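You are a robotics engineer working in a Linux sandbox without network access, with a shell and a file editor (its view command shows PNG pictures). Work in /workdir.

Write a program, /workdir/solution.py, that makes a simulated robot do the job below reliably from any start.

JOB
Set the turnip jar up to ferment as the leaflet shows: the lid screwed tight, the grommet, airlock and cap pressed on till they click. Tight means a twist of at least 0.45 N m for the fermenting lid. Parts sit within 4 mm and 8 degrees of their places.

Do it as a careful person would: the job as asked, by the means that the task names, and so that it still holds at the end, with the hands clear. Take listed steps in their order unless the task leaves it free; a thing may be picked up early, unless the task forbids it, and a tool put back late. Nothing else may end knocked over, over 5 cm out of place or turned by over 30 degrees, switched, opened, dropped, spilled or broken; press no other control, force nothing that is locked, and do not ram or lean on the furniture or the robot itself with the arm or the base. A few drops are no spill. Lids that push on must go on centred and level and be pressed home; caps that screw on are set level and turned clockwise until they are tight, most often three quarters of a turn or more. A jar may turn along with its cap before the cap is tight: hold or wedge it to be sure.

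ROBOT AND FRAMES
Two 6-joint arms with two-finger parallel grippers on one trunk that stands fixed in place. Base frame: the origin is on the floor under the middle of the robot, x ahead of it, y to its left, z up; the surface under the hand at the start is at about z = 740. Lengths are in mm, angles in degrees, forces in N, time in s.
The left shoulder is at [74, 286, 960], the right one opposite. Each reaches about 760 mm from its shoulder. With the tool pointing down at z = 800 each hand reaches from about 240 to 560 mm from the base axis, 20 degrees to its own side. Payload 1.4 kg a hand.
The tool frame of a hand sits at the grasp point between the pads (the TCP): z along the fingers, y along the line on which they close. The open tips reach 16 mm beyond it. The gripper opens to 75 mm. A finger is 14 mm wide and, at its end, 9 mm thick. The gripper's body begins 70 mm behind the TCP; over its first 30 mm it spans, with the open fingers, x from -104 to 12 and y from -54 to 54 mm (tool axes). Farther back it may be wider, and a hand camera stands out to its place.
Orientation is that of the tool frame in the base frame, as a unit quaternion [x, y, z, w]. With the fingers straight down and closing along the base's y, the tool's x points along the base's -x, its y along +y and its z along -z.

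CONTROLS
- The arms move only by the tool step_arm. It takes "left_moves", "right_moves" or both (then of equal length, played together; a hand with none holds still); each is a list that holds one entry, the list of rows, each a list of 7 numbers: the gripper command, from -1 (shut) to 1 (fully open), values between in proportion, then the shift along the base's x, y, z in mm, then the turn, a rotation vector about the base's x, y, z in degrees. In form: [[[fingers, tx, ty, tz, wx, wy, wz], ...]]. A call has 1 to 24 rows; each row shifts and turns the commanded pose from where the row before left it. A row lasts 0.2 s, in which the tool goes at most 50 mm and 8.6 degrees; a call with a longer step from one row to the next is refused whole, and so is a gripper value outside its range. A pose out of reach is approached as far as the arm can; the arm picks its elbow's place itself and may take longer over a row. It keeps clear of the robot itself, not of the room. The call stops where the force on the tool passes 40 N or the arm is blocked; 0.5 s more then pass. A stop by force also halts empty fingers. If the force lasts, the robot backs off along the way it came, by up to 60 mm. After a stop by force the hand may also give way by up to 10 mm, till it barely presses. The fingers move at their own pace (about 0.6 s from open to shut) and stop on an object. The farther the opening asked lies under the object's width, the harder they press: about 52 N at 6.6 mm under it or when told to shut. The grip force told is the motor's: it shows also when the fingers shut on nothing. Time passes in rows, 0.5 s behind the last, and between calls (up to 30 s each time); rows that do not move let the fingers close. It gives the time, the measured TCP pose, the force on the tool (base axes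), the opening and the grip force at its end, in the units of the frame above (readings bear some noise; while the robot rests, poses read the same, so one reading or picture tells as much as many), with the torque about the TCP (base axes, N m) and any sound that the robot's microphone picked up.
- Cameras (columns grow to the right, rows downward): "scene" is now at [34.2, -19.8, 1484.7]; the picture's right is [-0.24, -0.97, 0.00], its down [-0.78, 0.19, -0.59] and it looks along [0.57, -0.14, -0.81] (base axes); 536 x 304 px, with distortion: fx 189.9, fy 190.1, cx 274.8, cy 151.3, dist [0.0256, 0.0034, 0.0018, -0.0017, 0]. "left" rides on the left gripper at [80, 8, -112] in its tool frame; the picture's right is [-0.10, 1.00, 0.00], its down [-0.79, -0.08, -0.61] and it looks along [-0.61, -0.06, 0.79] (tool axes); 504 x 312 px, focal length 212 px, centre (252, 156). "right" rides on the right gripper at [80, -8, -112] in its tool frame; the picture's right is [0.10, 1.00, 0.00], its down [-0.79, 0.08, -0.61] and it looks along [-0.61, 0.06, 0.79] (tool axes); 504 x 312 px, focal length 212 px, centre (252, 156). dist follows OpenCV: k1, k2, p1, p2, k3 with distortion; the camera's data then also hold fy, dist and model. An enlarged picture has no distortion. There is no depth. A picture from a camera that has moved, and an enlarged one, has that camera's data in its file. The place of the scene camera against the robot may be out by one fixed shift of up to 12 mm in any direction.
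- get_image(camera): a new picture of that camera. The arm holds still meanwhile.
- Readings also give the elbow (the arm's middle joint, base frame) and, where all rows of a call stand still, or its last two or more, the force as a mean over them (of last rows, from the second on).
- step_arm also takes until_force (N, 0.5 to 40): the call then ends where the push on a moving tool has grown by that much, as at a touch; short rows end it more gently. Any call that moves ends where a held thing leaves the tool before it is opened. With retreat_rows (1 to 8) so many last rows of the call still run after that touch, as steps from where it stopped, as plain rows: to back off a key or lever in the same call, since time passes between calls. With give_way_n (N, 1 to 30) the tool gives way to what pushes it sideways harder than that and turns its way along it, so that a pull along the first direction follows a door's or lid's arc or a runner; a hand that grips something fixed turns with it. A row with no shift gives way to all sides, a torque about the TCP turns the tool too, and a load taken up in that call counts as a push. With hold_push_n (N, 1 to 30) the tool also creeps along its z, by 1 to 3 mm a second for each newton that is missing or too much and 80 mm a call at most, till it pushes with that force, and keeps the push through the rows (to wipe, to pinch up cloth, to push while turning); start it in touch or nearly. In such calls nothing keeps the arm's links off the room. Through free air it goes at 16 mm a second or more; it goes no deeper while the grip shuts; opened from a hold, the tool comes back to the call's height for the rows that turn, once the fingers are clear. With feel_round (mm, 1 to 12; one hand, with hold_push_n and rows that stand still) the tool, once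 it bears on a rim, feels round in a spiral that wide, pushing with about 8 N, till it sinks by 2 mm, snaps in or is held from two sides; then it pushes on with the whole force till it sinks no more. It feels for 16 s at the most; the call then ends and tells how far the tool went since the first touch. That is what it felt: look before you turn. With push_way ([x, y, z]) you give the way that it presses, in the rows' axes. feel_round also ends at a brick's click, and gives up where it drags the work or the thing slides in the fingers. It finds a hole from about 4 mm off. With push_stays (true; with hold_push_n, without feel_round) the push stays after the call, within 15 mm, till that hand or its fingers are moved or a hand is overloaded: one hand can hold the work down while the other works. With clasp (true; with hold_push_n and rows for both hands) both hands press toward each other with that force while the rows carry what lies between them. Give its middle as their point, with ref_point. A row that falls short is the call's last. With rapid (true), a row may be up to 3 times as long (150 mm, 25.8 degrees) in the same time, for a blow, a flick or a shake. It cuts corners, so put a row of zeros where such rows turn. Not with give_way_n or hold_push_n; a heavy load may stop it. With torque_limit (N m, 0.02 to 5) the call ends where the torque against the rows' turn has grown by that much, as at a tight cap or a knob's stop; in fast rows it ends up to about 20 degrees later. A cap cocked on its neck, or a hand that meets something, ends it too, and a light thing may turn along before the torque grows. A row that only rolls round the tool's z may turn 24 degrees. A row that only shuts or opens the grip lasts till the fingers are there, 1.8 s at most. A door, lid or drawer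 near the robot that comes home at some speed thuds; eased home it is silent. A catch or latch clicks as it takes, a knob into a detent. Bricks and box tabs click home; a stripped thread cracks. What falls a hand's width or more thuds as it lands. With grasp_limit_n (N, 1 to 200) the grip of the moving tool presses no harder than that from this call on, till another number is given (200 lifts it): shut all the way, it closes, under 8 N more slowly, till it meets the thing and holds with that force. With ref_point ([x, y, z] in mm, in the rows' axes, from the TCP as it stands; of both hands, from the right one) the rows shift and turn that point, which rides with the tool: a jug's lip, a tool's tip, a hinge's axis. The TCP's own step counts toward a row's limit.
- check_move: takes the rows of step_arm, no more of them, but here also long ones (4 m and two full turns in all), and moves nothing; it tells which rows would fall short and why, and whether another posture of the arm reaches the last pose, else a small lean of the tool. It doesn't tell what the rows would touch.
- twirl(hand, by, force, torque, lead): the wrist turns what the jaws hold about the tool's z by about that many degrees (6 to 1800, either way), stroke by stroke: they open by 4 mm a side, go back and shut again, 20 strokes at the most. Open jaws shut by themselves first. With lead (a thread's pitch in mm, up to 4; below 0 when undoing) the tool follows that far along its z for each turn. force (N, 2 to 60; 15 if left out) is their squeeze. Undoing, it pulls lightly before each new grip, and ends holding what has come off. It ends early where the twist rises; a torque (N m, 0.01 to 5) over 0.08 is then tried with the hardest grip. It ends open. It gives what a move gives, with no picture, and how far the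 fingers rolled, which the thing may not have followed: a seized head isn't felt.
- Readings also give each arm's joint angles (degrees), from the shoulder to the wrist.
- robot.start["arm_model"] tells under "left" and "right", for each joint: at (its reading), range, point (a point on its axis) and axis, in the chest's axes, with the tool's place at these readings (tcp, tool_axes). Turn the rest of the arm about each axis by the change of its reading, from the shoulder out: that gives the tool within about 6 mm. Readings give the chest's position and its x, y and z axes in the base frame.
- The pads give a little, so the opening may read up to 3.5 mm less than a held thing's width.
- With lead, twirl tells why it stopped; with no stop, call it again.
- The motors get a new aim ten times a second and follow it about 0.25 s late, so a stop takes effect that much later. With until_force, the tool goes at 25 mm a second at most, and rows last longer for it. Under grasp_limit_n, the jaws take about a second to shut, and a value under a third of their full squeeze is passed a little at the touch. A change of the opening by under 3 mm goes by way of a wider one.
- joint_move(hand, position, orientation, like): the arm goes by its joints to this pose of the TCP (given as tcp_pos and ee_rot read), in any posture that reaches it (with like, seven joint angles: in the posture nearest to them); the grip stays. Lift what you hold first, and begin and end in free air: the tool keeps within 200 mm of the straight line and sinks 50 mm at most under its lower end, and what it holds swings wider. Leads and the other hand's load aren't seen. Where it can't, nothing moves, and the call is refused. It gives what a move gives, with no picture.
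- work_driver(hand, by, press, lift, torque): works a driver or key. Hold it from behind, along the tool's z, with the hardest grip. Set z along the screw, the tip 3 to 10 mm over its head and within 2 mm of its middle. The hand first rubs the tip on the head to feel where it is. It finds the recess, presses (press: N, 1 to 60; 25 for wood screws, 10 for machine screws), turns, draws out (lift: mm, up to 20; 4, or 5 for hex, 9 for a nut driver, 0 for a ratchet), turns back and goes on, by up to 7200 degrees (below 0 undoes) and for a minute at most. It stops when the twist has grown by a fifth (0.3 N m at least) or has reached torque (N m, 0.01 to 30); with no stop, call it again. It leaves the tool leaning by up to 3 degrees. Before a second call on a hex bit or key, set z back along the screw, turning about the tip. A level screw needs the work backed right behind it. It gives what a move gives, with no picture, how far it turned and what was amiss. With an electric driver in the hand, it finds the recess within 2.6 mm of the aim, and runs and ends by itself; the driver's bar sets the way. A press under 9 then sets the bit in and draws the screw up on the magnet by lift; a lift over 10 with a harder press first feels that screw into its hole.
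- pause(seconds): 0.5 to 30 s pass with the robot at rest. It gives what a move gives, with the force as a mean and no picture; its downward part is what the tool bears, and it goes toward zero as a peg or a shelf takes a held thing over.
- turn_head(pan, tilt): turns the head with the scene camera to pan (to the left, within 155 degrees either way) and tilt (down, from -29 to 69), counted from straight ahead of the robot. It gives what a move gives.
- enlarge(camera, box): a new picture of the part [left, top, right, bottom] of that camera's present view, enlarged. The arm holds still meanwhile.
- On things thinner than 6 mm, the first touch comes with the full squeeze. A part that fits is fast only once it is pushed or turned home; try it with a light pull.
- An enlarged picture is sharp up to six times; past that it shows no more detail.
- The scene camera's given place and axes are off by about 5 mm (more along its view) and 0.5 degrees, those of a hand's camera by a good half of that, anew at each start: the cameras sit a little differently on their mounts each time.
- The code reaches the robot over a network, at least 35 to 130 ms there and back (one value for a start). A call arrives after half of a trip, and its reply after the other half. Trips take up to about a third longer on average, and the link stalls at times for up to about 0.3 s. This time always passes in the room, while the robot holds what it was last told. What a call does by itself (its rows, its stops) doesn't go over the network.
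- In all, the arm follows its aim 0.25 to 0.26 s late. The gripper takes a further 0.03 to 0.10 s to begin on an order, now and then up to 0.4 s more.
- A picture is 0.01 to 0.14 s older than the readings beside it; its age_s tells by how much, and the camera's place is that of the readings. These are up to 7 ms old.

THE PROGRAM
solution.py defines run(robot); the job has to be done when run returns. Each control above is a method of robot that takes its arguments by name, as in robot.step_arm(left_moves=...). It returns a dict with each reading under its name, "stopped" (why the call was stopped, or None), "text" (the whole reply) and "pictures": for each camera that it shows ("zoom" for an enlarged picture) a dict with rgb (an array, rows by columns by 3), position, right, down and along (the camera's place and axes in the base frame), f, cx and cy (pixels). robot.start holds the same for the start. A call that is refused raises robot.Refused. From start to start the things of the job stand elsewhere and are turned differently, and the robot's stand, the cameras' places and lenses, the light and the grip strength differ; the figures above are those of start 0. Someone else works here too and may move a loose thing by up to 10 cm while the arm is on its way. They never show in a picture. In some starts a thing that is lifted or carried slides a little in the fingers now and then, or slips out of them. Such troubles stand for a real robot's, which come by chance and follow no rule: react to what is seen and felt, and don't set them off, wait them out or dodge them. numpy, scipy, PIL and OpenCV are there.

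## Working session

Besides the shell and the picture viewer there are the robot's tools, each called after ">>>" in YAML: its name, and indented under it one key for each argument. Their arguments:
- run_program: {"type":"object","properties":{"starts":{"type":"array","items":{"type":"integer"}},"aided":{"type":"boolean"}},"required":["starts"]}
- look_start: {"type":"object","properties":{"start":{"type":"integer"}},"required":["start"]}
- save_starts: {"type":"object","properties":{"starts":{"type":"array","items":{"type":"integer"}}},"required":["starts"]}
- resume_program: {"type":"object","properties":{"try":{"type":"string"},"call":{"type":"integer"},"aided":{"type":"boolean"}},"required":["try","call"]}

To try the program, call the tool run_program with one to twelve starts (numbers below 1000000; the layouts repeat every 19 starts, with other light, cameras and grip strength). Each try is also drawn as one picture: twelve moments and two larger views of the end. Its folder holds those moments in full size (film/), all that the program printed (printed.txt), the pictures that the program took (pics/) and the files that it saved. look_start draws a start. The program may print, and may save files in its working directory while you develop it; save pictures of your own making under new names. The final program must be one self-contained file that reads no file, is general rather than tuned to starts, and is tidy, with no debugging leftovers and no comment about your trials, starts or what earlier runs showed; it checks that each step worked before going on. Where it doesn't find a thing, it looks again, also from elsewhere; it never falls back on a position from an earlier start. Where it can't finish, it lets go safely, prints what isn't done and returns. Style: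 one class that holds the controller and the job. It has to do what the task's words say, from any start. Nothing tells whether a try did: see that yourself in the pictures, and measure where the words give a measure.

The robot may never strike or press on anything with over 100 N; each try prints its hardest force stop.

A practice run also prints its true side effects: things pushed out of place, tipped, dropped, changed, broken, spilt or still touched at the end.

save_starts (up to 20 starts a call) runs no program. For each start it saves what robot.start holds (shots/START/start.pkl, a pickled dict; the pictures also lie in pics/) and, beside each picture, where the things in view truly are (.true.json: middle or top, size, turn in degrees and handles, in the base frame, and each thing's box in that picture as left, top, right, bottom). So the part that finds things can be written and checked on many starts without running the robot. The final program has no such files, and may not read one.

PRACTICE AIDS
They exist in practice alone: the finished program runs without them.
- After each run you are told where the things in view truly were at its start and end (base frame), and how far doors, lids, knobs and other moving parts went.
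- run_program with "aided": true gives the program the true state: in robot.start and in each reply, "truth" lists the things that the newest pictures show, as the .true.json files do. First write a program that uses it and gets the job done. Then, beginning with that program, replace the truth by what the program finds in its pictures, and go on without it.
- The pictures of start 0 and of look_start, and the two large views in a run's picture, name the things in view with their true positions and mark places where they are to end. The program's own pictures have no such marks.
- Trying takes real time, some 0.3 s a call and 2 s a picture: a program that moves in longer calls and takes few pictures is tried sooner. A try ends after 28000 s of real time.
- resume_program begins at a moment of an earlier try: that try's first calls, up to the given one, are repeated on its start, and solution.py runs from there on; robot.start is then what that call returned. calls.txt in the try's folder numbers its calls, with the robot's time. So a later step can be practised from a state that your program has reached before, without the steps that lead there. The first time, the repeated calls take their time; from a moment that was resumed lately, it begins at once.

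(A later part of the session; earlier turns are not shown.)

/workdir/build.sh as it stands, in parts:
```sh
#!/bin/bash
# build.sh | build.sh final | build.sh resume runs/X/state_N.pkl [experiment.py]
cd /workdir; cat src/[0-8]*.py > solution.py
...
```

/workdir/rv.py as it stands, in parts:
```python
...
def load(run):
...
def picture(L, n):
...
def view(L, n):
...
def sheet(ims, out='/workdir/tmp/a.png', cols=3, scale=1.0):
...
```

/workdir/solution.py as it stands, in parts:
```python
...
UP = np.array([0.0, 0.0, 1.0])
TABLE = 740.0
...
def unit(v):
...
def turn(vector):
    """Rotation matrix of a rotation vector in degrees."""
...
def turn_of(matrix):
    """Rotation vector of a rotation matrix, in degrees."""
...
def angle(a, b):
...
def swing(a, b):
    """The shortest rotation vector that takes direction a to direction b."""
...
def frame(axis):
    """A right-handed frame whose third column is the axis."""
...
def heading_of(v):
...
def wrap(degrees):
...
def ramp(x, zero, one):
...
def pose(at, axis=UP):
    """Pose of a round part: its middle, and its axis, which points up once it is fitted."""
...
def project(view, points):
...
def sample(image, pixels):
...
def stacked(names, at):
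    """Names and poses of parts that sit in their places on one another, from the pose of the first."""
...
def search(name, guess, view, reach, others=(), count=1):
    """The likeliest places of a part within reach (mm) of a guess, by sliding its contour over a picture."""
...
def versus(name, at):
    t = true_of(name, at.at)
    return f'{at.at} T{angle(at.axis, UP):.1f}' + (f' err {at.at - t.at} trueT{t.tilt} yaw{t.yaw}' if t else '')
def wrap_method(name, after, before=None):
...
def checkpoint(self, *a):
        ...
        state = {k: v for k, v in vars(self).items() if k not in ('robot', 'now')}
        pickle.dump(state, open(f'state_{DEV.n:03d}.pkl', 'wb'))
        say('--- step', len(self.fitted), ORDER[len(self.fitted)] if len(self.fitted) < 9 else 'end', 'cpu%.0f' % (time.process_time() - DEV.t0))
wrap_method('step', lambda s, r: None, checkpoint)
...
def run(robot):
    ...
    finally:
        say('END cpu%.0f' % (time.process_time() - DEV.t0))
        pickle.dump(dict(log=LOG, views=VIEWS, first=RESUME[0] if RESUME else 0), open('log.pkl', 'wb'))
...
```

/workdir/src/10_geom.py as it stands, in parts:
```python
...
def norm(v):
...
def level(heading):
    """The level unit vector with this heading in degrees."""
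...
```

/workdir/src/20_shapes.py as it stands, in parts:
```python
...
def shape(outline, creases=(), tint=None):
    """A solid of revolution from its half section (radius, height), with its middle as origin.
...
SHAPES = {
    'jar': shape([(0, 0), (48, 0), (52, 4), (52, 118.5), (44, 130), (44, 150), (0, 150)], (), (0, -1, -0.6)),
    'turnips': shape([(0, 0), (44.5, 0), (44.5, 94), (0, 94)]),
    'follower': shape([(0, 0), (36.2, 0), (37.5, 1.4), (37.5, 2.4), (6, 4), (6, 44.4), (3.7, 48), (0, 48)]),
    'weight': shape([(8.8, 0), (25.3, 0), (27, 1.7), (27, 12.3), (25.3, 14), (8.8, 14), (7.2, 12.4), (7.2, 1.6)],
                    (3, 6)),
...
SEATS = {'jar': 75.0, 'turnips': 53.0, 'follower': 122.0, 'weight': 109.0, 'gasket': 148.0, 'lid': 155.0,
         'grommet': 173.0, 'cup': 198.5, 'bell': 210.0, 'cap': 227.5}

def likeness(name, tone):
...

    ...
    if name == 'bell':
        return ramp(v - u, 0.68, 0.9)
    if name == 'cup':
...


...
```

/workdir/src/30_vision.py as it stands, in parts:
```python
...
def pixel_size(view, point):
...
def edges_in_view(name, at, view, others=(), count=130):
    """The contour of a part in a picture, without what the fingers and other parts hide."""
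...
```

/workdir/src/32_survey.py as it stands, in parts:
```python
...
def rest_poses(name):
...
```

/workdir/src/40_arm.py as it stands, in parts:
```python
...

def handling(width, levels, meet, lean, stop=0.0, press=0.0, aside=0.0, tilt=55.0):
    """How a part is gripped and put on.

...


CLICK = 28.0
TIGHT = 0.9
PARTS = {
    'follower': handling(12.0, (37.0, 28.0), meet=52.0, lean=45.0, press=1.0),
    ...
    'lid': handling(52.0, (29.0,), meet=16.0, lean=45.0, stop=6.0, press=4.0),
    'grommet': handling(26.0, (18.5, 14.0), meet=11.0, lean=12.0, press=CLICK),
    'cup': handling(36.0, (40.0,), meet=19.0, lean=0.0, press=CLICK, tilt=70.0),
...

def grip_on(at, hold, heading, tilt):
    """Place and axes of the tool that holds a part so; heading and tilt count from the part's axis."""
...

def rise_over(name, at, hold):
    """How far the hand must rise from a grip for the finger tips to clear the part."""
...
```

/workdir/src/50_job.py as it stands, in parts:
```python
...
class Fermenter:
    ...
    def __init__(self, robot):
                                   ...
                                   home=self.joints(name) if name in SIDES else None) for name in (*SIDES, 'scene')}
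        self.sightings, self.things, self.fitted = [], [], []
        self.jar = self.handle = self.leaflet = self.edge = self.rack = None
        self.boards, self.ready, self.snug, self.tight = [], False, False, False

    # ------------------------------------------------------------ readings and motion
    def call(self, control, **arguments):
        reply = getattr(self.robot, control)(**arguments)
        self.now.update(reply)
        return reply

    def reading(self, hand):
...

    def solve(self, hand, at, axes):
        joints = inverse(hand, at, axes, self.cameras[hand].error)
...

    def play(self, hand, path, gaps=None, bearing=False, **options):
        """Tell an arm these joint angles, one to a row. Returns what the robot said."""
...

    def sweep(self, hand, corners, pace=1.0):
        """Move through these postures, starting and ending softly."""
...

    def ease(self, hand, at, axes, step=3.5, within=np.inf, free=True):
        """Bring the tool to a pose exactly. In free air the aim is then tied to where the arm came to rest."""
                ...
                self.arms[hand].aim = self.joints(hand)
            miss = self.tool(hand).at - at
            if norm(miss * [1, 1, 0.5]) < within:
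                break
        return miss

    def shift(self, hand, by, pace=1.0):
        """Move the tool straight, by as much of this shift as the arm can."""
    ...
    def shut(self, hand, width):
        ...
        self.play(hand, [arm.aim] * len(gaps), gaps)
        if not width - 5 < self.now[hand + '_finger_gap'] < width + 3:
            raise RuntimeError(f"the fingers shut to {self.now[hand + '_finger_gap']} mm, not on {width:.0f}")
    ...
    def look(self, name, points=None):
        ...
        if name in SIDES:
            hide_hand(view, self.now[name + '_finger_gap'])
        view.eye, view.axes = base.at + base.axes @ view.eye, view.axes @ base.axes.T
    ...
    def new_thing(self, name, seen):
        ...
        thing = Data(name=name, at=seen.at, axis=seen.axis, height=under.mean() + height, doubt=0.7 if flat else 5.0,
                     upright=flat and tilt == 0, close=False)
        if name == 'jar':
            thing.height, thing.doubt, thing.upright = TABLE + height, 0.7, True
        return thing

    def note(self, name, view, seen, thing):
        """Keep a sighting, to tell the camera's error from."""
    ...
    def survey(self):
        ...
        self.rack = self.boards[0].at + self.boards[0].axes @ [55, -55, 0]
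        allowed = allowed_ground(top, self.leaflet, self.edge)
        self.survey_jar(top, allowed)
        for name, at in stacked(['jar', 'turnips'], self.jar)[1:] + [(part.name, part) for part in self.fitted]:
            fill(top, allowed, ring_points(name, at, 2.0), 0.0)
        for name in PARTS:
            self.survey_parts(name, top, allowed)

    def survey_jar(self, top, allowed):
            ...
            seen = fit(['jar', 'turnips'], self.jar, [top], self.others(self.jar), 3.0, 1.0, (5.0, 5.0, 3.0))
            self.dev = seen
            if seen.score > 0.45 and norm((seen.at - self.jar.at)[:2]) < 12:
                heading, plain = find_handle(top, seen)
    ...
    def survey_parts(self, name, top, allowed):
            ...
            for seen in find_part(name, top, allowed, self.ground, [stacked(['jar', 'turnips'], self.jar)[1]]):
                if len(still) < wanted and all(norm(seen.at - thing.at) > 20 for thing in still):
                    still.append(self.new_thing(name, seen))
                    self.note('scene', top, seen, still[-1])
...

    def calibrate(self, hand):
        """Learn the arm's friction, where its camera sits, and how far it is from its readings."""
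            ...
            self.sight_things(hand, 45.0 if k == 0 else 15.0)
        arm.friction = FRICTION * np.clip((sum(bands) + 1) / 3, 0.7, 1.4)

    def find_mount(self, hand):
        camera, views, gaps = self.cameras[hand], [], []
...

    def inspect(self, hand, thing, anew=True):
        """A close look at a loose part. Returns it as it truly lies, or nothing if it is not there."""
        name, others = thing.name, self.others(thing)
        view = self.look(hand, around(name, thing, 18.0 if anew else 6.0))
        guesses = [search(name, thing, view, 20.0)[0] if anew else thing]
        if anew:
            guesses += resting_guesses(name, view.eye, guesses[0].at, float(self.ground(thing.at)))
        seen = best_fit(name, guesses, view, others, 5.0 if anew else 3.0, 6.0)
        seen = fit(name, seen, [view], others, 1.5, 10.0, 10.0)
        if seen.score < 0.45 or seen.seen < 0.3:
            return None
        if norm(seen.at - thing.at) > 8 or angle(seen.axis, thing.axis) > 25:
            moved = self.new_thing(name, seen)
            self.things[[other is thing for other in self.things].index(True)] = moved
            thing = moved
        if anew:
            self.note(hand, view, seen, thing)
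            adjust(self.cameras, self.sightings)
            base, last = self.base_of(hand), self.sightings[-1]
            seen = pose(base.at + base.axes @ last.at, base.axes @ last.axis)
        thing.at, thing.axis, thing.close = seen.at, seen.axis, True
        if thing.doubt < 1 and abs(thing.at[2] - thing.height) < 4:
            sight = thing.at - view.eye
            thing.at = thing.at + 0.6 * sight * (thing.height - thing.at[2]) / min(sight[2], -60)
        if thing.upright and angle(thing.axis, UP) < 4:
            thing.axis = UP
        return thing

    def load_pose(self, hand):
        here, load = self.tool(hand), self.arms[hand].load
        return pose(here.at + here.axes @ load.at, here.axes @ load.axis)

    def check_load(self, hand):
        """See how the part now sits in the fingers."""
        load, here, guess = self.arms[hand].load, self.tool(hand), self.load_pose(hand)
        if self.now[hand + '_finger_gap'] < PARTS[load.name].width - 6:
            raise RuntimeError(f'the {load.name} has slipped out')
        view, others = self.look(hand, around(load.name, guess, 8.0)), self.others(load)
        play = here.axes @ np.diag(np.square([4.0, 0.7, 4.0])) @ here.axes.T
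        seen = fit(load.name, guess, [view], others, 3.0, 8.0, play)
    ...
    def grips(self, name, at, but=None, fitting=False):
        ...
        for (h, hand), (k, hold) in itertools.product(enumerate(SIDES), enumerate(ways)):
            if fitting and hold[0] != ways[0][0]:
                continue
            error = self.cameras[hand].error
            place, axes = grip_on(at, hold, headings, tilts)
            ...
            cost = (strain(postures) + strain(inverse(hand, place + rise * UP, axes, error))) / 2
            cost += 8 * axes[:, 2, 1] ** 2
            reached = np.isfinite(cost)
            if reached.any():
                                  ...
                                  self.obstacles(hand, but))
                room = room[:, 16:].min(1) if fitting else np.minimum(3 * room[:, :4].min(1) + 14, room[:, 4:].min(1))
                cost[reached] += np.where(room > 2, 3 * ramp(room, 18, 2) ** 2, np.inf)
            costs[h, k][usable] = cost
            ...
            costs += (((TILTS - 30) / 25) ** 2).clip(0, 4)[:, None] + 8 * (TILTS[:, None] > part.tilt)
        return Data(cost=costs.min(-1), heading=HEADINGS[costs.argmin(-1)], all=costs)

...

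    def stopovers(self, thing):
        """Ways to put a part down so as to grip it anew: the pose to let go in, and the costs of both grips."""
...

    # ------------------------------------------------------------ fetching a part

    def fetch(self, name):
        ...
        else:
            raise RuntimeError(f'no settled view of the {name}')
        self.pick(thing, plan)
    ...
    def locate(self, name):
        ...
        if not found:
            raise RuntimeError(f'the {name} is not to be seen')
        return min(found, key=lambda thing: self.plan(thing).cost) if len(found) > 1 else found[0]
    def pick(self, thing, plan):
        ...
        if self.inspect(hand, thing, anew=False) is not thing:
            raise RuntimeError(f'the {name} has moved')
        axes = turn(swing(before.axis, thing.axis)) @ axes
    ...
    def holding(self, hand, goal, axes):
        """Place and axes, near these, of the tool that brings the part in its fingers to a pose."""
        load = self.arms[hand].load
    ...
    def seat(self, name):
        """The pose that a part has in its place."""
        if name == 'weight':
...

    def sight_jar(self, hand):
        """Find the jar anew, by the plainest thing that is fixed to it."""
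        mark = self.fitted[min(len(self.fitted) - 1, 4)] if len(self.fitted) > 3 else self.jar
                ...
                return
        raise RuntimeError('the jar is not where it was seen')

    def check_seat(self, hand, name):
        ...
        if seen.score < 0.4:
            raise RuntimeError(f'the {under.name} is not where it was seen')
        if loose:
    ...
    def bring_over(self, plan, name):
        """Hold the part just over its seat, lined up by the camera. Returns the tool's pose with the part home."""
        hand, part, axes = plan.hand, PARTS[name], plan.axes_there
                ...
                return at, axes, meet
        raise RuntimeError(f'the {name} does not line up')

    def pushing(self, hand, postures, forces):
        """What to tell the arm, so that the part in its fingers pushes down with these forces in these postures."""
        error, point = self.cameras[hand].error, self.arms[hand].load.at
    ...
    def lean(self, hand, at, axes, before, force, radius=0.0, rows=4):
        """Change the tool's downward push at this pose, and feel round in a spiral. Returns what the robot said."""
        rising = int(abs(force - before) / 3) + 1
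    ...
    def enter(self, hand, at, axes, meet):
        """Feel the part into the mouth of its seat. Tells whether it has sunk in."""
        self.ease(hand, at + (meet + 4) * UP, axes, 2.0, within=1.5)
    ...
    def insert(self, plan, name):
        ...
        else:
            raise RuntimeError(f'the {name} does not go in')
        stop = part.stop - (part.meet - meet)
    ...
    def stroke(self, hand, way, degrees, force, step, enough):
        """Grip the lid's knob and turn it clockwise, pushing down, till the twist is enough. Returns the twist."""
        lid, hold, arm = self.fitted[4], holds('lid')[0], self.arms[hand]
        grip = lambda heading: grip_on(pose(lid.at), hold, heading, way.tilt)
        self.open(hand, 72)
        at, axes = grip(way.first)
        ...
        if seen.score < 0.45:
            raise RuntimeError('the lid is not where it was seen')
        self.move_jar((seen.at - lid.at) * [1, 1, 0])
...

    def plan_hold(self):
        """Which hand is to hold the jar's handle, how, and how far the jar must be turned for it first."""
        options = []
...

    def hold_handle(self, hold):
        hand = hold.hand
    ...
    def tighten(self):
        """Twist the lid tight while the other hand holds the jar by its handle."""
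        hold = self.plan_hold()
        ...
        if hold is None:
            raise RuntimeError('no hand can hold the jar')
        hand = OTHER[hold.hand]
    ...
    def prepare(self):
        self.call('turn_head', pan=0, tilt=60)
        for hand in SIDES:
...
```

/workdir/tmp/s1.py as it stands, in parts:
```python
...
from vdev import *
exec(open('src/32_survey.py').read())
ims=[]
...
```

View /workdir/tmp/a.png

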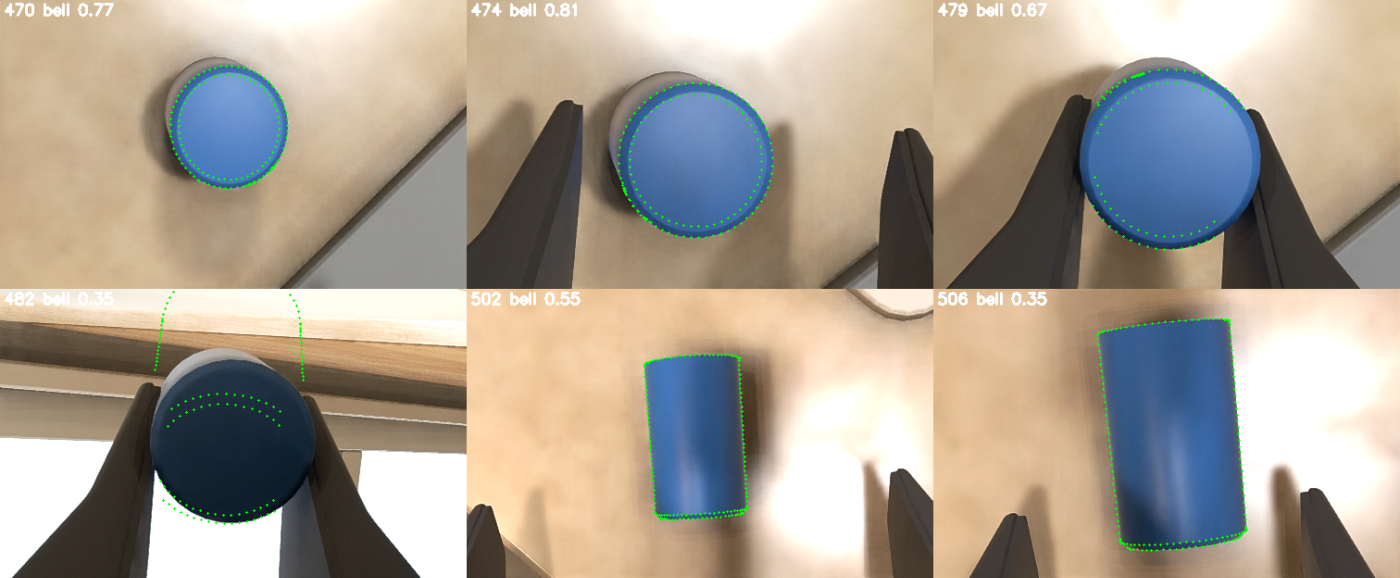

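```bash
cd /workdir && python tr.py 022 402 414 left grommet | cut -c1-200; python tr.py 022 444 457 right grommet cup | cut -c1-230; python - <<'P'
from rv import *
L=load('022'); c,k,r=L['log'][448-1-L['first']]; print(r['text']); print([k for k in r])
P
```

```text
402 l 11 [ 2.6 -1.8 -1.8] pos [404.8, -5.1, 958.3] F [0.5, -0.3, -1.1] M [-0.01, -0.05, -0.03] gap 24.5  ('gro', [412.0, 11.0, 925.0], 0, -139.0)
403 l 11 [ 0.9 -0.2  2.8] pos [405.0, -5.0, 960.7] F [0.1, -0.9, 0.2] M [0.01, 0.01, 0.0] gap 24.5  ('gro', [412.0, 10.0, 927.0], 0, -139.0)
404 l 13 [  0.9  -0.4 -12.6] pos [405.5, -4.9, 949.5] F [-0.1, 0.7, -0.1] M [-0.02, -0.04, -0.02] gap 24.5  ('gro', [413.0, 10.0, 916.0], 0, -139.0)
405 l 9 [-11.   10.  -23.3] pos [404.8, -4.9, 947.8] F [-1.8, 2.0, 3.1] M [-0.02, -0.01, 0.03] gap 24.5  ('gro', [413.0, 10.0, 916.0], 0, -139.0)
406 l 9 [-11.9  10.8 -19.7] pos [404.1, -4.7, 946.7] F [-1.3, 0.5, 6.7] M [-0.01, 0.03, -0.05] gap 24.5  ('gro', [413.0, 10.0, 916.0], 1, -139.0)
407 l 9 [-12.7  11.5 -18.1] pos [402.6, -4.7, 944.7] F [-0.7, 0.9, 10.6] M [-0.02, -0.01, -0.01] gap 24.5  ('gro', [413.0, 10.0, 916.0], 0, -139.0)
408 l 9 [-13.4  12.1 -16.5] pos [401.6, -4.8, 943.1] F [0.2, -0.3, 13.9] M [0.05, 0.07, -0.02] gap 24.5  ('gro', [413.0, 10.0, 916.0], 0, -139.0)
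409 l 9 [-13.9  12.6 -14.7] pos [400.6, -5.0, 941.5] F [-2.4, 1.1, 18.2] M [0.08, 0.02, 0.01] gap 24.5  ('gro', [413.0, 10.0, 916.0], 0, -139.0)
410 l 9 [-14.4  13.  -13. ] pos [398.7, -3.7, 937.0] F [-0.9, 0.6, 20.7] M [0.03, 0.04, 0.01] gap 24.5  ('gro', [413.0, 10.0, 916.0], 0, -139.0)
411 l 9 [-14.7  13.4 -11.2] pos [397.1, -4.3, 933.0] F [-0.1, 0.6, 23.9] M [-0.03, 0.03, -0.03] gap 24.5  ('gro', [413.0, 10.0, 916.0], 0, -139.0)
412 l 14 [ 92.1 -83.6 112.3] pos [405.5, -5.2, 949.2] F [-0.8, 1.2, 3.0] M [0.1, 0.0, -0.04] gap 24.5  ('gro', [413.0, 10.0, 916.0], 0, -139.0)
413 l 3 [0. 0. 0.] pos [407.1, -6.8, 950.4] F [0.6, -0.5, 1.0] M [0.03, 0.02, -0.02] gap 39.5  ('gro', [413.0, 10.0, 915.0], 0, -139.0)
414 l 9 [-0.5  0.5 46.1] pos [405.8, -5.5, 976.3] F [-0.1, 0.9, -3.2] M [-0.04, 0.01, -0.02] gap 39.5  ('gro', [413.0, 10.0, 915.0], 0, -139.0)
444 r 12 [-2.9  1.9 -3.2] pos [414.4, 5.4, 967.6] F [-0.1, 1.7, -0.6] M [0.03, 0.06, 0.02] gap 35.1  ('gro', [413.0, 10.0, 915.0], 0, -139.0) ('cup', [410.0, 9.0, 959.0], 0, -43.0)
445 r 11 [1.5 0.6 2.8] pos [416.3, 6.7, 973.2] F [-0.5, 0.2, -0.5] M [-0.02, 0.02, -0.03] gap 35.1  ('gro', [413.0, 10.0, 915.0], 0, -139.0) ('cup', [411.0, 11.0, 965.0], 1, -43.0)
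446 r 11 [-0.4 -0.7 -2.8] pos [416.3, 5.9, 972.5] F [2.7, 2.1, 0.8] M [-0.02, 0.01, -0.02] gap 35.1  ('gro', [413.0, 10.0, 915.0], 0, -139.0) ('cup', [412.0, 9.0, 964.0], 1, -43.0)
447 r 15 [ -0.3   0.2 -15.1] pos [416.9, 6.1, 955.7] F [1.9, 1.3, -0.5] M [-0.03, 0.01, 0.02] gap 35.1  ('gro', [413.0, 10.0, 915.0], 1, -140.0) ('cup', [412.0, 10.0, 948.0], 1, -43.0)
448 r 9 [-10.8  -9.4 -29.9] pos [416.5, 6.3, 947.5] F [-1.7, -1.2, 2.5] M [0.0, 0.0, -0.01] gap 35.1  ('gro', [412.0, 10.0, 914.0], 1, -140.0) ('cup', [412.0, 10.0, 940.0], 1, -43.0)
449 r 9 [-11.6 -10.2 -18.4] pos [415.9, 6.0, 946.6] F [-1.3, -1.7, 8.2] M [-0.01, 0.05, 0.04] gap 35.1  ('gro', [412.0, 10.0, 914.0], 1, -140.0) ('cup', [412.0, 10.0, 940.0], 1, -43.0)
450 r 9 [-12.3 -10.7 -16.8] pos [415.3, 5.2, 946.0] F [-1.8, -1.1, 10.5] M [-0.04, 0.08, -0.02] gap 35.1  ('gro', [412.0, 10.0, 914.0], 1, -140.0) ('cup', [412.0, 10.0, 940.0], 1, -43.0)
451 r 9 [-12.8 -11.2 -15.2] pos [414.4, 4.5, 944.7] F [-1.8, -1.1, 16.9] M [0.01, 0.09, 0.02] gap 35.1  ('gro', [412.0, 10.0, 914.0], 1, -140.0) ('cup', [412.0, 10.0, 940.0], 1, -43.0)
452 r 9 [-13.2 -11.6 -13.6] pos [414.4, 3.2, 943.5] F [-1.1, -0.3, 19.8] M [0.03, 0.08, 0.0] gap 35.1  ('gro', [412.0, 10.0, 914.0], 1, -140.0) ('cup', [412.0, 10.0, 940.0], 1, -43.0)
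453 r 9 [-13.6 -11.8 -11.9] pos [412.9, 1.8, 937.2] F [-0.2, -0.2, 22.8] M [0.06, 0.1, 0.0] gap 35.1  ('gro', [412.0, 10.0, 914.0], 1, -140.0) ('cup', [412.0, 10.0, 940.0], 1, -43.0)
454 r 9 [-13.8 -12.  -10.2] pos [412.8, 1.4, 936.6] F [0.8, -1.0, 26.6] M [0.07, 0.1, 0.0] gap 35.1  ('gro', [412.0, 10.0, 914.0], 1, -140.0) ('cup', [412.0, 10.0, 940.0], 1, -43.0)
455 r 14 [ 88.3  77.  104.7] pos [416.1, 7.5, 948.1] F [-1.1, -0.6, -1.2] M [0.03, 0.0, 0.04] gap 35.1  ('gro', [412.0, 10.0, 914.0], 1, -140.0) ('cup', [412.0, 10.0, 940.0], 1, -43.0)
456 r 3 [0. 0. 0.] pos [416.2, 7.5, 948.2] F [-0.6, -1.4, -1.4] M [0.01, -0.02, 0.02] gap 49.8  ('gro', [413.0, 10.0, 913.0], 0, -140.0) ('cup', [413.0, 10.0, 940.0], 0, -43.0)
457 r 11 [-0.5 -0.4 54. ] pos [416.7, 6.2, 995.9] F [-4.1, -1.8, -3.2] M [0.05, -0.06, -0.01] gap 49.8  ('gro', [413.0, 10.0, 913.0], 0, -140.0) ('cup', [413.0, 10.0, 940.0], 0, -43.0)
time_s: 809.5
left_tcp_pos: [294.8, 375.3, 1105.4]
left_ee_rot: [-0.102, 0.946, 0.034, 0.307]
left_force: [1.8, -0.3, 1.3]
left_moment: [0.02, -0.02, 0.05]
left_finger_gap: 39.5
left_grip_force: 0.0
left_joint angles: [-19.5, -22.1, 0.0, 97.1, 69.2, 85.8, -5.9]
left_elbow: [-16.4, 272.9, 1202.8]
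right_tcp_pos: [416.5, 6.3, 947.5]
right_ee_rot: [-0.356, 0.897, 0.086, 0.247]
right_force: [-1.7, -1.2, 2.5]
right_moment: [0.0, 0.0, -0.01]
right_finger_gap: 35.1
right_grip_force: 53.8
right_joint angles: [40.9, 25.9, 0.0, 82.5, 41.3, 90.0, -2.4]
right_elbow: [164.3, -210.1, 1194.7]
right joints allow a turn about the tool's z of: [120.0, -120.0]
chest position: [-0.0, 0.1, 959.9]
chest axes: [[1.0, 0.0, 0.0001], [0.0, 1.0, 0.0], [-0.0001, 0.0, 1.0]]
head pan, tilt: [0.0, 60.1]
heard: snap
['stopped', 'text', 'time_s', 'left_tcp_pos', 'left_ee_rot', 'left_force', 'left_moment', 'left_finger_gap', 'left_grip_force', 'left_joint angles', 'left_elbow', 'right_tcp_pos', 'right_ee_rot', 'right_force', 'right_moment', 'right_finger_gap', 'right_grip_force', 'right_joint angles', 'right_elbow', "right joints allow a turn about the tool's z of", 'chest position', 'chest axes', 'head pan, tilt', 'heard', 'truth', 'pictures']
```

```bash
cd /workdir && cat dat.py | head -40; cat vdev.py | head -60; python - <<'P'
from rv import *
L=load('022'); c,k,r=L['log'][448-1-L['first']]; print(r['heard']); print([t for t in r['truth'] if 'cup' in t['name']])
P
```

```text
import pickle,json,glob,numpy as np
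def truth(st):
    d={}
    for f in glob.glob(f'shots/{st%19}/pics/*.true.json'):
        for t in json.load(open(f))['things']: d[t['name']+str(t['centre'])]=t
    for f in glob.glob(f'runs/008_start{st%19}/shots.pkl'):
        for t in pickle.load(open(f,'rb'))[0]['all']: d[t['name']+str(t['centre'])]=t
    return list(d.values())
def short(t): return t['name'].split()[0] if 'board' in t['name'] else t['name'].split()[-1]
SET=(0,2,4,5,8,9,14,15,17,18)
def shots(st): return pickle.load(open(f'runs/008_start{st}/shots.pkl','rb'))
import pickle,glob,time
for f in ('10_geom','20_shapes','30_vision'): exec(open(f'/workdir/src/{f}.py').read())
from dat import *
from mont import mont
np.set_printoptions(precision=2,suppress=True,linewidth=200)
def finger_mask(v):
    d=(v.tone[...,0]<-1.0).astype(np.uint8); n,l=cv2.connectedComponents(d)
    m=np.isin(l,[k for k in set(l[-1]) if k]).astype(np.uint8); v.hidden=cv2.dilate(m,np.ones((7,7))).astype(np.float32)
def draw(p,v,L,sc=1):
    im=cv2.resize(p['rgb'][:,:,::-1].copy(),None,fx=sc,fy=sc,interpolation=cv2.INTER_CUBIC)
    for name,at in L:
        e=edges_in_view(name,at,v)
        for q,s in zip(e.pixels,e.silhouette): cv2.circle(im,tuple(np.int32(((q+.5)*sc-.5)*16)),12,(0,255,255) if s else (255,0,255),-1,cv2.LINE_AA,4)
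    return im
def closeups():
    out=[]
    for st in SET:
        S=shots(st); col={s['cam']:table_colour_in(s['rgb']) for s in S[9:11]}
        for s in S:
            if 'thing' in s and not s['tag'].endswith('full'): out.append((st,short(s['thing']),s,col[s['cam']],s['thing']))
    T={short(t):t for t in truth(6)}
    for r in('003','007'):
        S=pickle.load(open(f'runs/{r}_start6/shots.pkl','rb'))
        col={'right':table_colour_in([s for s in S if s['tag']=='cap_full'][0]['rgb']),'left':table_colour_in([s for s in S if s['tag']=='follower_full'][0]['rgb'])}
        for s in S:
            if s['tag'] in SHAPES and s['cam']!='scene':
                t=T[s['tag']]
                if s['tag']=='weight': t=dict(t,centre=[309,343,747] if r=='003' else [507,360,755])
                out.append((6,s['tag'],s,col[s['cam']],t))
    return out

def toolview(s,col):
    h=s['cam']; Rt=Rotation.from_quat(s['read'][h+'_ee_rot']).as_matrix(); p=np.array(s['read'][h+'_tcp_pos'])
    v=make_view(s,col); v.eye=(v.eye-p)@Rt; v.axes=v.axes@Rt; return v,p,Rt
_sh={}
def mount(st,h):
    if (st,h) not in _sh:
        S=shots(st) if st!=6 else pickle.load(open('runs/007_start6/shots.pkl','rb'))
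        F=[s for s in S if s['tag'] in('fing1','fing-1') and s['cam']==h]; col=table_colour_in(F[0]['rgb'])
        _sh[st,h]=camera_shift([toolview(s,col)[0] for s in F],[s['read'][h+'_finger_gap'] for s in F])
    return _sh[st,h]
def handview(st,s,col):
    h=s['cam']; v,p,Rt=toolview(s,col); v.eye=v.eye+mount(st,h)[0]; hide_hand(v,s['read'][h+'_finger_gap']); v.eye=p+Rt@v.eye; v.axes=v.axes@Rt.T; return v
snap
[{'name': 'airlock cup', 'centre': [412.0, 10.0, 940.0], 'size': [36.0, 36.0, 68.0], 'yaw': -43.0, 'tilt': 1, 'foot_top_z': [906.0, 975.0]}]
```

```bash
cd /workdir && cat > tmp/b1.py <<'P'
import sys; sys.path.insert(0,'/workdir')
from vdev import *
import rv
ims=[]
for st,name,s,col,t in closeups():
    if name=='bell':
        im=s['rgb'][:,:,::-1].copy(); h,w=im.shape[:2]
        im=im[:, w//2-h//2:w//2+h//2]; cv2.putText(im,f"{st} T{t['tilt']}",(4,18),0,0.6,(255,255,255),2); ims.append(im)
L=rv.load('022')
for n in (499,520): 
    im=rv.picture(L,n)['rgb'][:,:,::-1].copy(); h,w=im.shape[:2]; ims.append(im[:, w//2-h//2:w//2+h//2])
print(len(ims), ims[0].shape)
rv.sheet(ims,cols=7,scale=0.62)
P
python tmp/b1.py
```

```text
14 (312, 312, 3)
```

View /workdir/tmp/a.png

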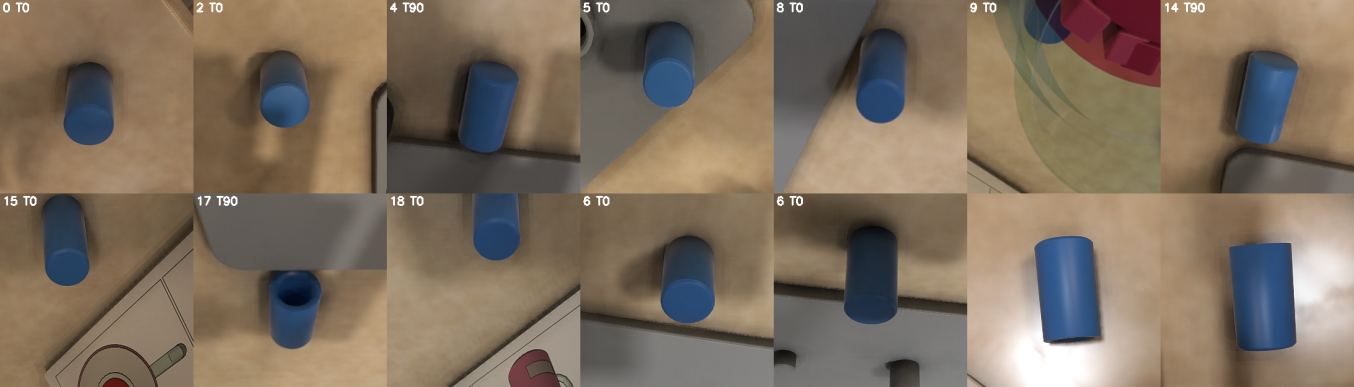

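```bash
cd /workdir && cat > tmp/b2.py <<'P'
import sys; sys.path.insert(0,'/workdir')
from rv import *
np.set_printoptions(precision=2)
L=load('022')
for n in (506,524,502,474):
    v=view(L,n); names,start,others,a,r=v.fits[-1]
    e=edges_in_view('bell',r,v); off,st=find_edges('bell',v,e,1.5)
    print(n,r.score,pixel_size(v,r.at))
    for c in np.unique(e.corner):
        for s in (True,False):
            m=(e.corner==c)&(e.silhouette==s)
            if m.sum()>3:
                t=strips(v.tone,e.pixels[m],e.normal[m],np.array([-12.,-6,-3,0,3])); 
                print(' ',c,s,m.sum(),'off %.2f |%.2f| st %.2f'%(off[m].mean(),abs(off[m]).mean(),st[m].mean()),np.median(t[...,2]-t[...,1],0))
P
python tmp/b2.py
```

```text
506 0.3538160836434566 0.1503486670515062
  -2 True 66 off -1.64 |1.93| st 0.09 [1.12 0.88 0.64 0.28 0.16]
  1 True 33 off -0.57 |0.65| st 0.66 [1.2  1.2  1.15 0.48 0.  ]
  2 True 9 off -4.10 |4.33| st 0.05 [0.74 0.53 0.37 0.14 0.03]
  2 False 25 off -2.77 |4.18| st 0.29 [1.11 1.12 1.12 1.12 0.83]
  3 True 28 off -1.46 |1.55| st 0.50 [1.15 1.1  0.8  0.35 0.14]
524 0.3744257186711156 0.15047258524248822
  -2 True 66 off -1.57 |1.84| st 0.09 [1.12 0.88 0.64 0.27 0.15]
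  1 True 33 off -0.58 |0.65| st 0.66 [1.19 1.17 1.12 0.46 0.  ]
  2 True 8 off -3.60 |3.81| st 0.06 [0.73 0.56 0.46 0.24 0.15]
  2 False 25 off -2.63 |3.66| st 0.40 [1.11 1.14 1.11 1.03 0.7 ]
  3 True 28 off -1.78 |1.84| st 0.48 [1.15 1.09 0.77 0.33 0.13]
502 0.5541026085623098 0.20886625825132532
  -2 True 66 off -3.68 |3.72| st 0.42 [1.12 0.89 0.64 0.27 0.04]
  1 True 33 off -0.92 |1.03| st 0.71 [1.22 1.16 1.13 0.47 0.01]
  2 True 7 off -2.81 |3.59| st 0.08 [0.79 0.59 0.38 0.21 0.13]
  2 False 26 off -0.77 |3.75| st 0.47 [1.09 1.04 1.03 1.11 0.81]
  3 True 28 off -0.51 |0.53| st 0.68 [1.12 1.11 1.05 0.41 0.06]
474 0.8129977087923602 0.13939273986701675
  -2 True 66 off 0.00 |0.06| st 0.95 [1.18 1.33 1.2  0.64 0.12]
  0 False 54 off 0.31 |1.79| st 0.51 [1.08 1.1  1.11 1.13 1.22]
  1 True 64 off -0.43 |0.65| st 0.94 [1.13 1.33 1.28 0.61 0.17]
  2 True 9 off 0.12 |0.26| st 0.96 [1.19 1.31 1.2  0.69 0.12]
```

```bash
cd /workdir && cat > ev.py <<'P'
"""python ev.py RUN name... : where things were relative to the jar's axis, whenever that changes"""
import sys
from rv import *
L=load(sys.argv[1]); last=None; jar=None; cur={}
for i,(c,k,r) in enumerate(L['log']):
    T=r.get('truth') or []
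    for t in T:
        if 'turnip' in t['name']: jar=np.array(t['centre'])+21.5*level(t['yaw'])-[0,0,75]
    if jar is None: continue
    now=[(t['name'].split()[-1][:3],tuple(np.round(np.array(t['centre'])-jar).astype(int).tolist()),t['tilt']) for t in T if any(w in t['name'] for w in sys.argv[2:]) and norm((t['centre']-jar)[:2])<15]
    if now and now!=last: print(i+1+L['first'],c[:4],[h[0] for h in SIDES if h+'_moves' in k],jar[:2],*now); last=now
P
python ev.py 021 follower | head -40; python ev.py 022 follower | head
```

```text
79 step ['l'] [410.4  10.8] ('fol', (1, 1, 122), 0)
112 step ['l'] [410.4  10.8] ('fol', (-2, 2, 122), 0)
113 step ['l'] [410.4  10.8] ('fol', (0, 1, 122), 0)
148 step ['l'] [410.4  10.8] ('fol', (-1, 2, 122), 0)
150 step ['l'] [410.4  10.8] ('fol', (-1, 3, 122), 0)
220 step ['r'] [410.4  10.8] ('fol', (-1, 2, 122), 0)
267 step ['r'] [410.4  10.8] ('fol', (-1, 3, 122), 0)
268 step ['r'] [410.4  10.8] ('fol', (0, 3, 122), 0)
296 step ['r'] [410.   11.7] ('fol', (-1, 3, 122), 0)
297 step ['r'] [409.6  11.7] ('fol', (-1, 4, 122), 1)
298 step ['r'] [409.6  11.7] ('fol', (-1, 3, 122), 0)
313 step ['l'] [413.   10.7] ('fol', (0, 4, 122), 0)
314 step ['r'] [413.   10.7] ('fol', (0, 3, 122), 0)
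323 step ['r'] [413.   10.7] ('fol', (-1, 3, 122), 0)
327 step ['l'] [413.    9.7] ('fol', (-1, 3, 122), 0)
```

```bash
cd /workdir; for d in runs/008_start* runs/02[12]*; do echo $d $(stat -c '%y' $d/solution.py | cut -c12-19) $(ls -t --time-style=+%T -l $d/pics | awk 'NR==2{print $6}') $(ls -tr --time-style=+%T -l $d/pics | awk 'NR==2{print $6}') $(stat -c '%y' $d/film.png | cut -c12-19) $(ls $d/pics/*.png | wc -l); done; tail -5 runs/022_start6/calls.txt | cut -c1-200; grep -c step_arm runs/022_start6/calls.txt; df -h /workdir | tail -1; du -sh runs
```

```text
runs/008_start0 10:59:09 00:00:00 00:00:00 00:00:00 38
runs/008_start14 10:58:45 00:00:00 00:00:00 00:00:00 38
runs/008_start15 10:58:24 00:00:00 00:00:00 00:00:00 38
runs/008_start17 10:58:48 00:00:00 00:00:00 00:00:00 38
runs/008_start18 10:58:25 00:00:00 00:00:00 00:00:00 38
runs/008_start2 10:58:45 00:00:00 00:00:00 00:00:00 38
runs/008_start4 10:59:10 00:00:00 00:00:00 00:00:00 38
runs/008_start5 10:58:26 00:00:00 00:00:00 00:00:00 38
runs/008_start8 10:58:46 00:00:00 00:00:00 00:00:00 38
runs/008_start9 10:58:27 00:00:00 00:00:00 00:00:00 38
runs/021_start6 12:56:26 00:00:00 00:00:00 00:00:00 106
runs/022_start6 13:16:34 00:00:00 00:00:00 00:00:00 85
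520 942.9 s enlarge
521 945.7 s step_arm
522 946.9 s step_arm
523 950.1 s step_arm
524 950.1 s enlarge
322
/dev/vda        252G  2.2G   79G   3% /
668M	runs
```

```bash
cd /workdir && cp -r src tmp/src_ctx3 && python - <<'P'
p='src/50_job.py'; s=open(p).read()
def sub(a,b,cnt=1):
    global s
    assert s.count(a)>=1, a
    s=s.replace(a,b) if cnt==0 else s.replace(a,b,cnt)
def between(a,b,new):
    global s
    i=s.index(a); j=s.index(b,i)
    s=s[:i]+new+s[j:]

sub("""        self.sightings, self.things, self.fitted = [], [], []
        self.jar = self.handle = self.leaflet = self.edge = self.rack = None
        self.boards, self.ready, self.snug, self.tight = [], False, False, False
""","""        self.sightings, self.things, self.fitted, self.boards, self.missed = [], [], [], [], []
        self.jar = self.handle = self.leaflet = self.edge = self.rack = None
        self.calibrated, self.centred, self.tight = [], False, False
        self.to_run_down, self.heard = THREAD, ''
""")
sub("""        self.now.update(reply)
""","""        self.now.update(reply)
        self.heard += str(reply.get('heard') or '')
""")
between("    def play(self","    def sweep(",'''    def play(self, hand, path, gaps=None, bearing=False):
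        """Tell an arm these joint angles, one to a row. It may be stopped only if it is meant to bear on something."""
        arm, rows = self.arms[hand], []
        places = forward(hand, np.vstack([arm.aim, path]))
        shifts = np.diff(places.at, axis=0)
        turns = turn_of(places.axes[1:] @ np.swapaxes(places.axes[:-1], 1, 2))
        for shift, turned, gap in zip(shifts, turns, [arm.gap] * len(path) if gaps is None else gaps):
            count = int(max(norm(shift) / 49, norm(turned) / 8.4)) + 1
            rows += [[float(x) for x in (gap / 37.5 - 1, *shift / count, *turned / count)]] * count
            arm.gap = gap
        for first in range(0, len(rows), 24):
            stopped = self.call('step_arm', **{hand + '_moves': [rows[first:first + 24]]})['stopped']
            if stopped:
                arm.aim = self.joints(hand)
                if bearing and 'blocked' in stopped:
                    return
                raise RuntimeError(f'the {hand} arm stopped: {stopped}')
        arm.aim = np.array(path[-1])

''')
sub('''    def solve(self, hand, at, axes):''','''    def gap(self, hand):
        return self.now[hand + '_finger_gap']

    def solve(self, hand, at, axes):''')
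i=s.index("    def solve(self"); s=s[:i]+s[i:].replace("self.now[hand + '_finger_gap']","self.gap(hand)").replace("self.now[name + '_finger_gap']","self.gap(name)")
sub("    def ease(self, hand, at, axes, step=3.5, within=np.inf, free=True):","    def ease(self, hand, at, axes, step=3.5, within=np.inf, free=True):")
sub("""                break
        return miss
""","""                break
""")
sub("""            miss = self.tool(hand).at - at
            if norm(miss * [1, 1, 0.5]) < within:""","""            if norm((self.tool(hand).at - at) * [1, 1, 0.5]) < within:""")

# ---- survey
sub("""        allowed = allowed_ground(top, self.leaflet, self.edge)
        self.survey_jar(top, allowed)
        for name, at in stacked(['jar', 'turnips'], self.jar)[1:] + [(part.name, part) for part in self.fitted]:
            fill(top, allowed, ring_points(name, at, 2.0), 0.0)
        for name in PARTS:
            self.survey_parts(name, top, allowed)
""","""        self.survey_jar(top, allowed_ground(top, self.leaflet, self.edge))
        allowed = self.open_ground(top)
        for name in PARTS:
            self.survey_parts(name, top, allowed)

    def open_ground(self, view):
        \"\"\"Mask of where a picture may show loose parts.\"\"\"
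        allowed = allowed_ground(view, self.leaflet, self.edge)
        for name, at in stacked(['jar', 'turnips'], self.jar)[1:] + [(part.name, part) for part in self.fitted]:
            fill(view, allowed, ring_points(name, at, 2.0), 0.0)
        return allowed
""")
sub("            self.dev = seen\n",""); sub("        self.dev = seen\n","")
sub("""                if len(still) < wanted and all(norm(seen.at - thing.at) > 20 for thing in still):
""","""                refuted = sum(norm(seen.at - at) < 12 for at in self.missed) > 1
                if len(still) < wanted and not refuted and all(norm(seen.at - thing.at) > 20 for thing in still):
""")
sub('''    def calibrate(self, hand):''','''    def missing(self):
        """The kinds of which fewer loose parts are known than are still to be fitted."""
        known = [thing.name for thing in self.things]
        return [name for name in PARTS if known.count(name) < ORDER[len(self.fitted):].count(name)]

    def vantage(self, point, dislike, distances=(150.0, 200.0, 260.0)):
        """Take a hand to where its camera sees a point, along a line of sight that is little disliked."""
        grid = np.meshgrid(np.arange(-110, 111, 10.0), np.arange(-10, 51, 10.0), distances, (0.1, 0.45))
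        heading, tilt, far, up = (each.ravel() for each in grid)
        axes, options = tool(heading, tilt), []
        for hand in SIDES:
            lens = self.cameras[hand].lens
            sight = (axes @ unit(lens.axes[2] - up[:, None] * lens.axes[1])[..., None])[..., 0]
            eye = point - far[:, None] * sight
            postures = inverse(hand, eye - axes @ lens.eye, axes, self.cameras[hand].error)
            cost = strain(postures) + dislike(sight) + far / 100 + self.arms[hand].parked
            if norm((point - self.jar.at)[:2]) > 55:
                line = point + np.linspace(0, 1, 12)[:, None, None] * (eye - point)
                cost += 8 * ramp(distance_to(blocks_of('jar', self.jar), line).min(0), 15, -5)
            reached = np.isfinite(cost)
            if reached.any():
                cost = cost[reached] + 20 * ramp(self.room(hand, postures[reached]), 25, 10)
                options.append((cost.min(), hand, postures[reached][cost.argmin()]))
        cost, hand, posture = min(options, key=lambda option: option[0], default=(np.inf, None, None))
        if cost > 20:
            raise RuntimeError('no hand can look there')
        self.park(OTHER[hand])
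        self.travel(hand, posture)
        return hand

    def seek(self, names):
        """Look for missing parts of these kinds with the hand cameras: behind the jar first, then all over the table."""
        behind = self.jar.at + 105 * unit((self.jar.at - self.cameras['scene'].home) * [1, 1, 0])
        spots = [(*behind[:2], side, 90) for side in (-1, 1)]
        spots += [(x, y, 0, 130) for y in (-110, 110, -320, 320, -500, 500) for x in (self.edge + 110, 590)]
        for x, y, side, reach in spots:
            wanted, spot = [name for name in self.missing() if name in names], np.array([x, y, TABLE + 15])
            if not wanted:
                return
            try:
                hand = self.vantage(spot, lambda sight: 6 * (1 + sight[:, 2]) + 2 * side * sight[:, 1], (230.0, 290.0))
            except RuntimeError:
                continue
            view = self.look(hand, np.array([spot + reach * level(heading) for heading in range(0, 360, 45)]))
            allowed = self.open_ground(view)
            for name in wanted:
                for seen in find_part(name, view, allowed, self.ground, self.others()):
                    apart = all(norm(seen.at - thing.at) > 20 for thing in self.things)
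                    if name in self.missing() and seen.score > 0.55 and apart:
                        self.things.append(self.new_thing(name, seen))

    def calibrate(self, hand):''')
sub("""        arm.friction = FRICTION * np.clip((sum(bands) + 1) / 3, 0.7, 1.4)
""","""        arm.friction = FRICTION * np.clip((sum(bands) + 1) / 3, 0.7, 1.4)
        self.calibrated.append(hand)
""")
sub("upright=flat and tilt == 0, close=False)","upright=flat and tilt == 0, sure=name != 'bell')")
sub("""        if name == 'jar':
            thing.height, thing.doubt, thing.upright = TABLE + height, 0.7, True
""","""        if name == 'jar':
            thing.height, thing.doubt, thing.upright = TABLE + height, 0.7, True
        elif on_jar(seen):
            thing.height, thing.doubt, thing.upright = seen.at[2], 20.0, False
""")
between("    def inspect(self","    def load_pose(",'''    def inspect(self, hand, thing, anew=True):
        """A close look at a loose part. Returns it as it truly lies."""
        name, others = thing.name, self.others(thing)
        view = self.look(hand, around(name, thing, 18.0 if anew else 6.0))
        guesses = [search(name, thing, view, 20.0)[0] if anew else thing]
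        if anew:
            guesses += resting_guesses(name, view.eye, guesses[0].at, float(self.ground(thing.at)))
        seen = best_fit(name, guesses, view, others, 5.0 if anew else 3.0, 6.0)
        seen = fit(name, seen, [view], others, 1.5, 10.0, 10.0)
        if seen.score < 0.45 or seen.seen < 0.3:
            self.forget(thing)
            self.missed.append(thing.at)
            raise RuntimeError(f'the {name} is not where it was seen')
        sure = thing.sure and abs(seen.axis @ thing.axis) > 0.8 and norm(seen.at - thing.at) < 15
        if name == 'bell':
            closed_end = thing.axis if sure else closed_end_of(seen, view)
            if closed_end is not None:
                seen.axis, sure = seen.axis * np.sign(seen.axis @ closed_end), True
        if norm(seen.at - thing.at) > 8 or angle(seen.axis, thing.axis) > 25:
            self.forget(thing)
            thing = self.new_thing(name, seen)
            self.things.append(thing)
        if anew:
            self.note(hand, view, seen, thing)
            adjust(self.cameras, self.sightings)
            base, last = self.base_of(hand), self.sightings[-1]
            seen = pose(base.at + base.axes @ last.at, base.axes @ last.axis)
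        thing.at, thing.axis, thing.sure = seen.at, seen.axis, sure or name != 'bell'
        if thing.doubt < 1 and abs(thing.at[2] - thing.height) < 4:
            sight = thing.at - view.eye
            thing.at = thing.at + 0.6 * sight * (thing.height - thing.at[2]) / min(sight[2], -60)
        if thing.upright and angle(thing.axis, UP) < 4:
            thing.axis = UP
        return thing

    def forget(self, thing):
        self.things = [other for other in self.things if other is not thing]

''')
sub("""            if fitting and hold[0] != ways[0][0]:
                continue
""","")
sub("""            cost += 8 * axes[:, 2, 1] ** 2
""","""            cost += 8 * axes[:, 2, 1] ** 2 + 3 * (fitting and hold[0] != ways[0][0])
""")
sub("""                room = room[:, 16:].min(1) if fitting else np.minimum(3 * room[:, :4].min(1) + 14, room[:, 4:].min(1))
""","""                room[:, :4] = 3 * room[:, :4] + 14
                room = room[:, 16 if on_jar(at) else 0:].min(1)
""")
sub("return Data(cost=costs.min(-1), heading=HEADINGS[costs.argmin(-1)], all=costs)","return Data(cost=costs.min(-1), heading=HEADINGS[costs.argmin(-1)], all=costs)")
between("    def stopovers(self","    # ------------------------------------------------------------ fetching",'''    def stopovers(self, name, but):
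        """Ways to put a part down so as to grip it anew: the pose to let go in, and the costs of both grips."""
        found = []
        for spot in self.free_spots(name, but):
            for tilt, height in rest_poses(name):
                for heading in range(0, 360, 45) if 0 < tilt < 180 else [0]:
                    rest = pose(spot + height * UP, about(2, heading) @ about(1, tilt) @ UP)
                    again = self.grips(name, rest, but)
                    risk = 6.0 if name == 'cup' and tilt == 0 else 0.0 if tilt == 0 else 1.0
                    found.append(Data(at=rest, put=again, again=again, risk=risk))
                    for way in range(0, 360, 90) if tilt == 0 and PARTS[name].lean else ():
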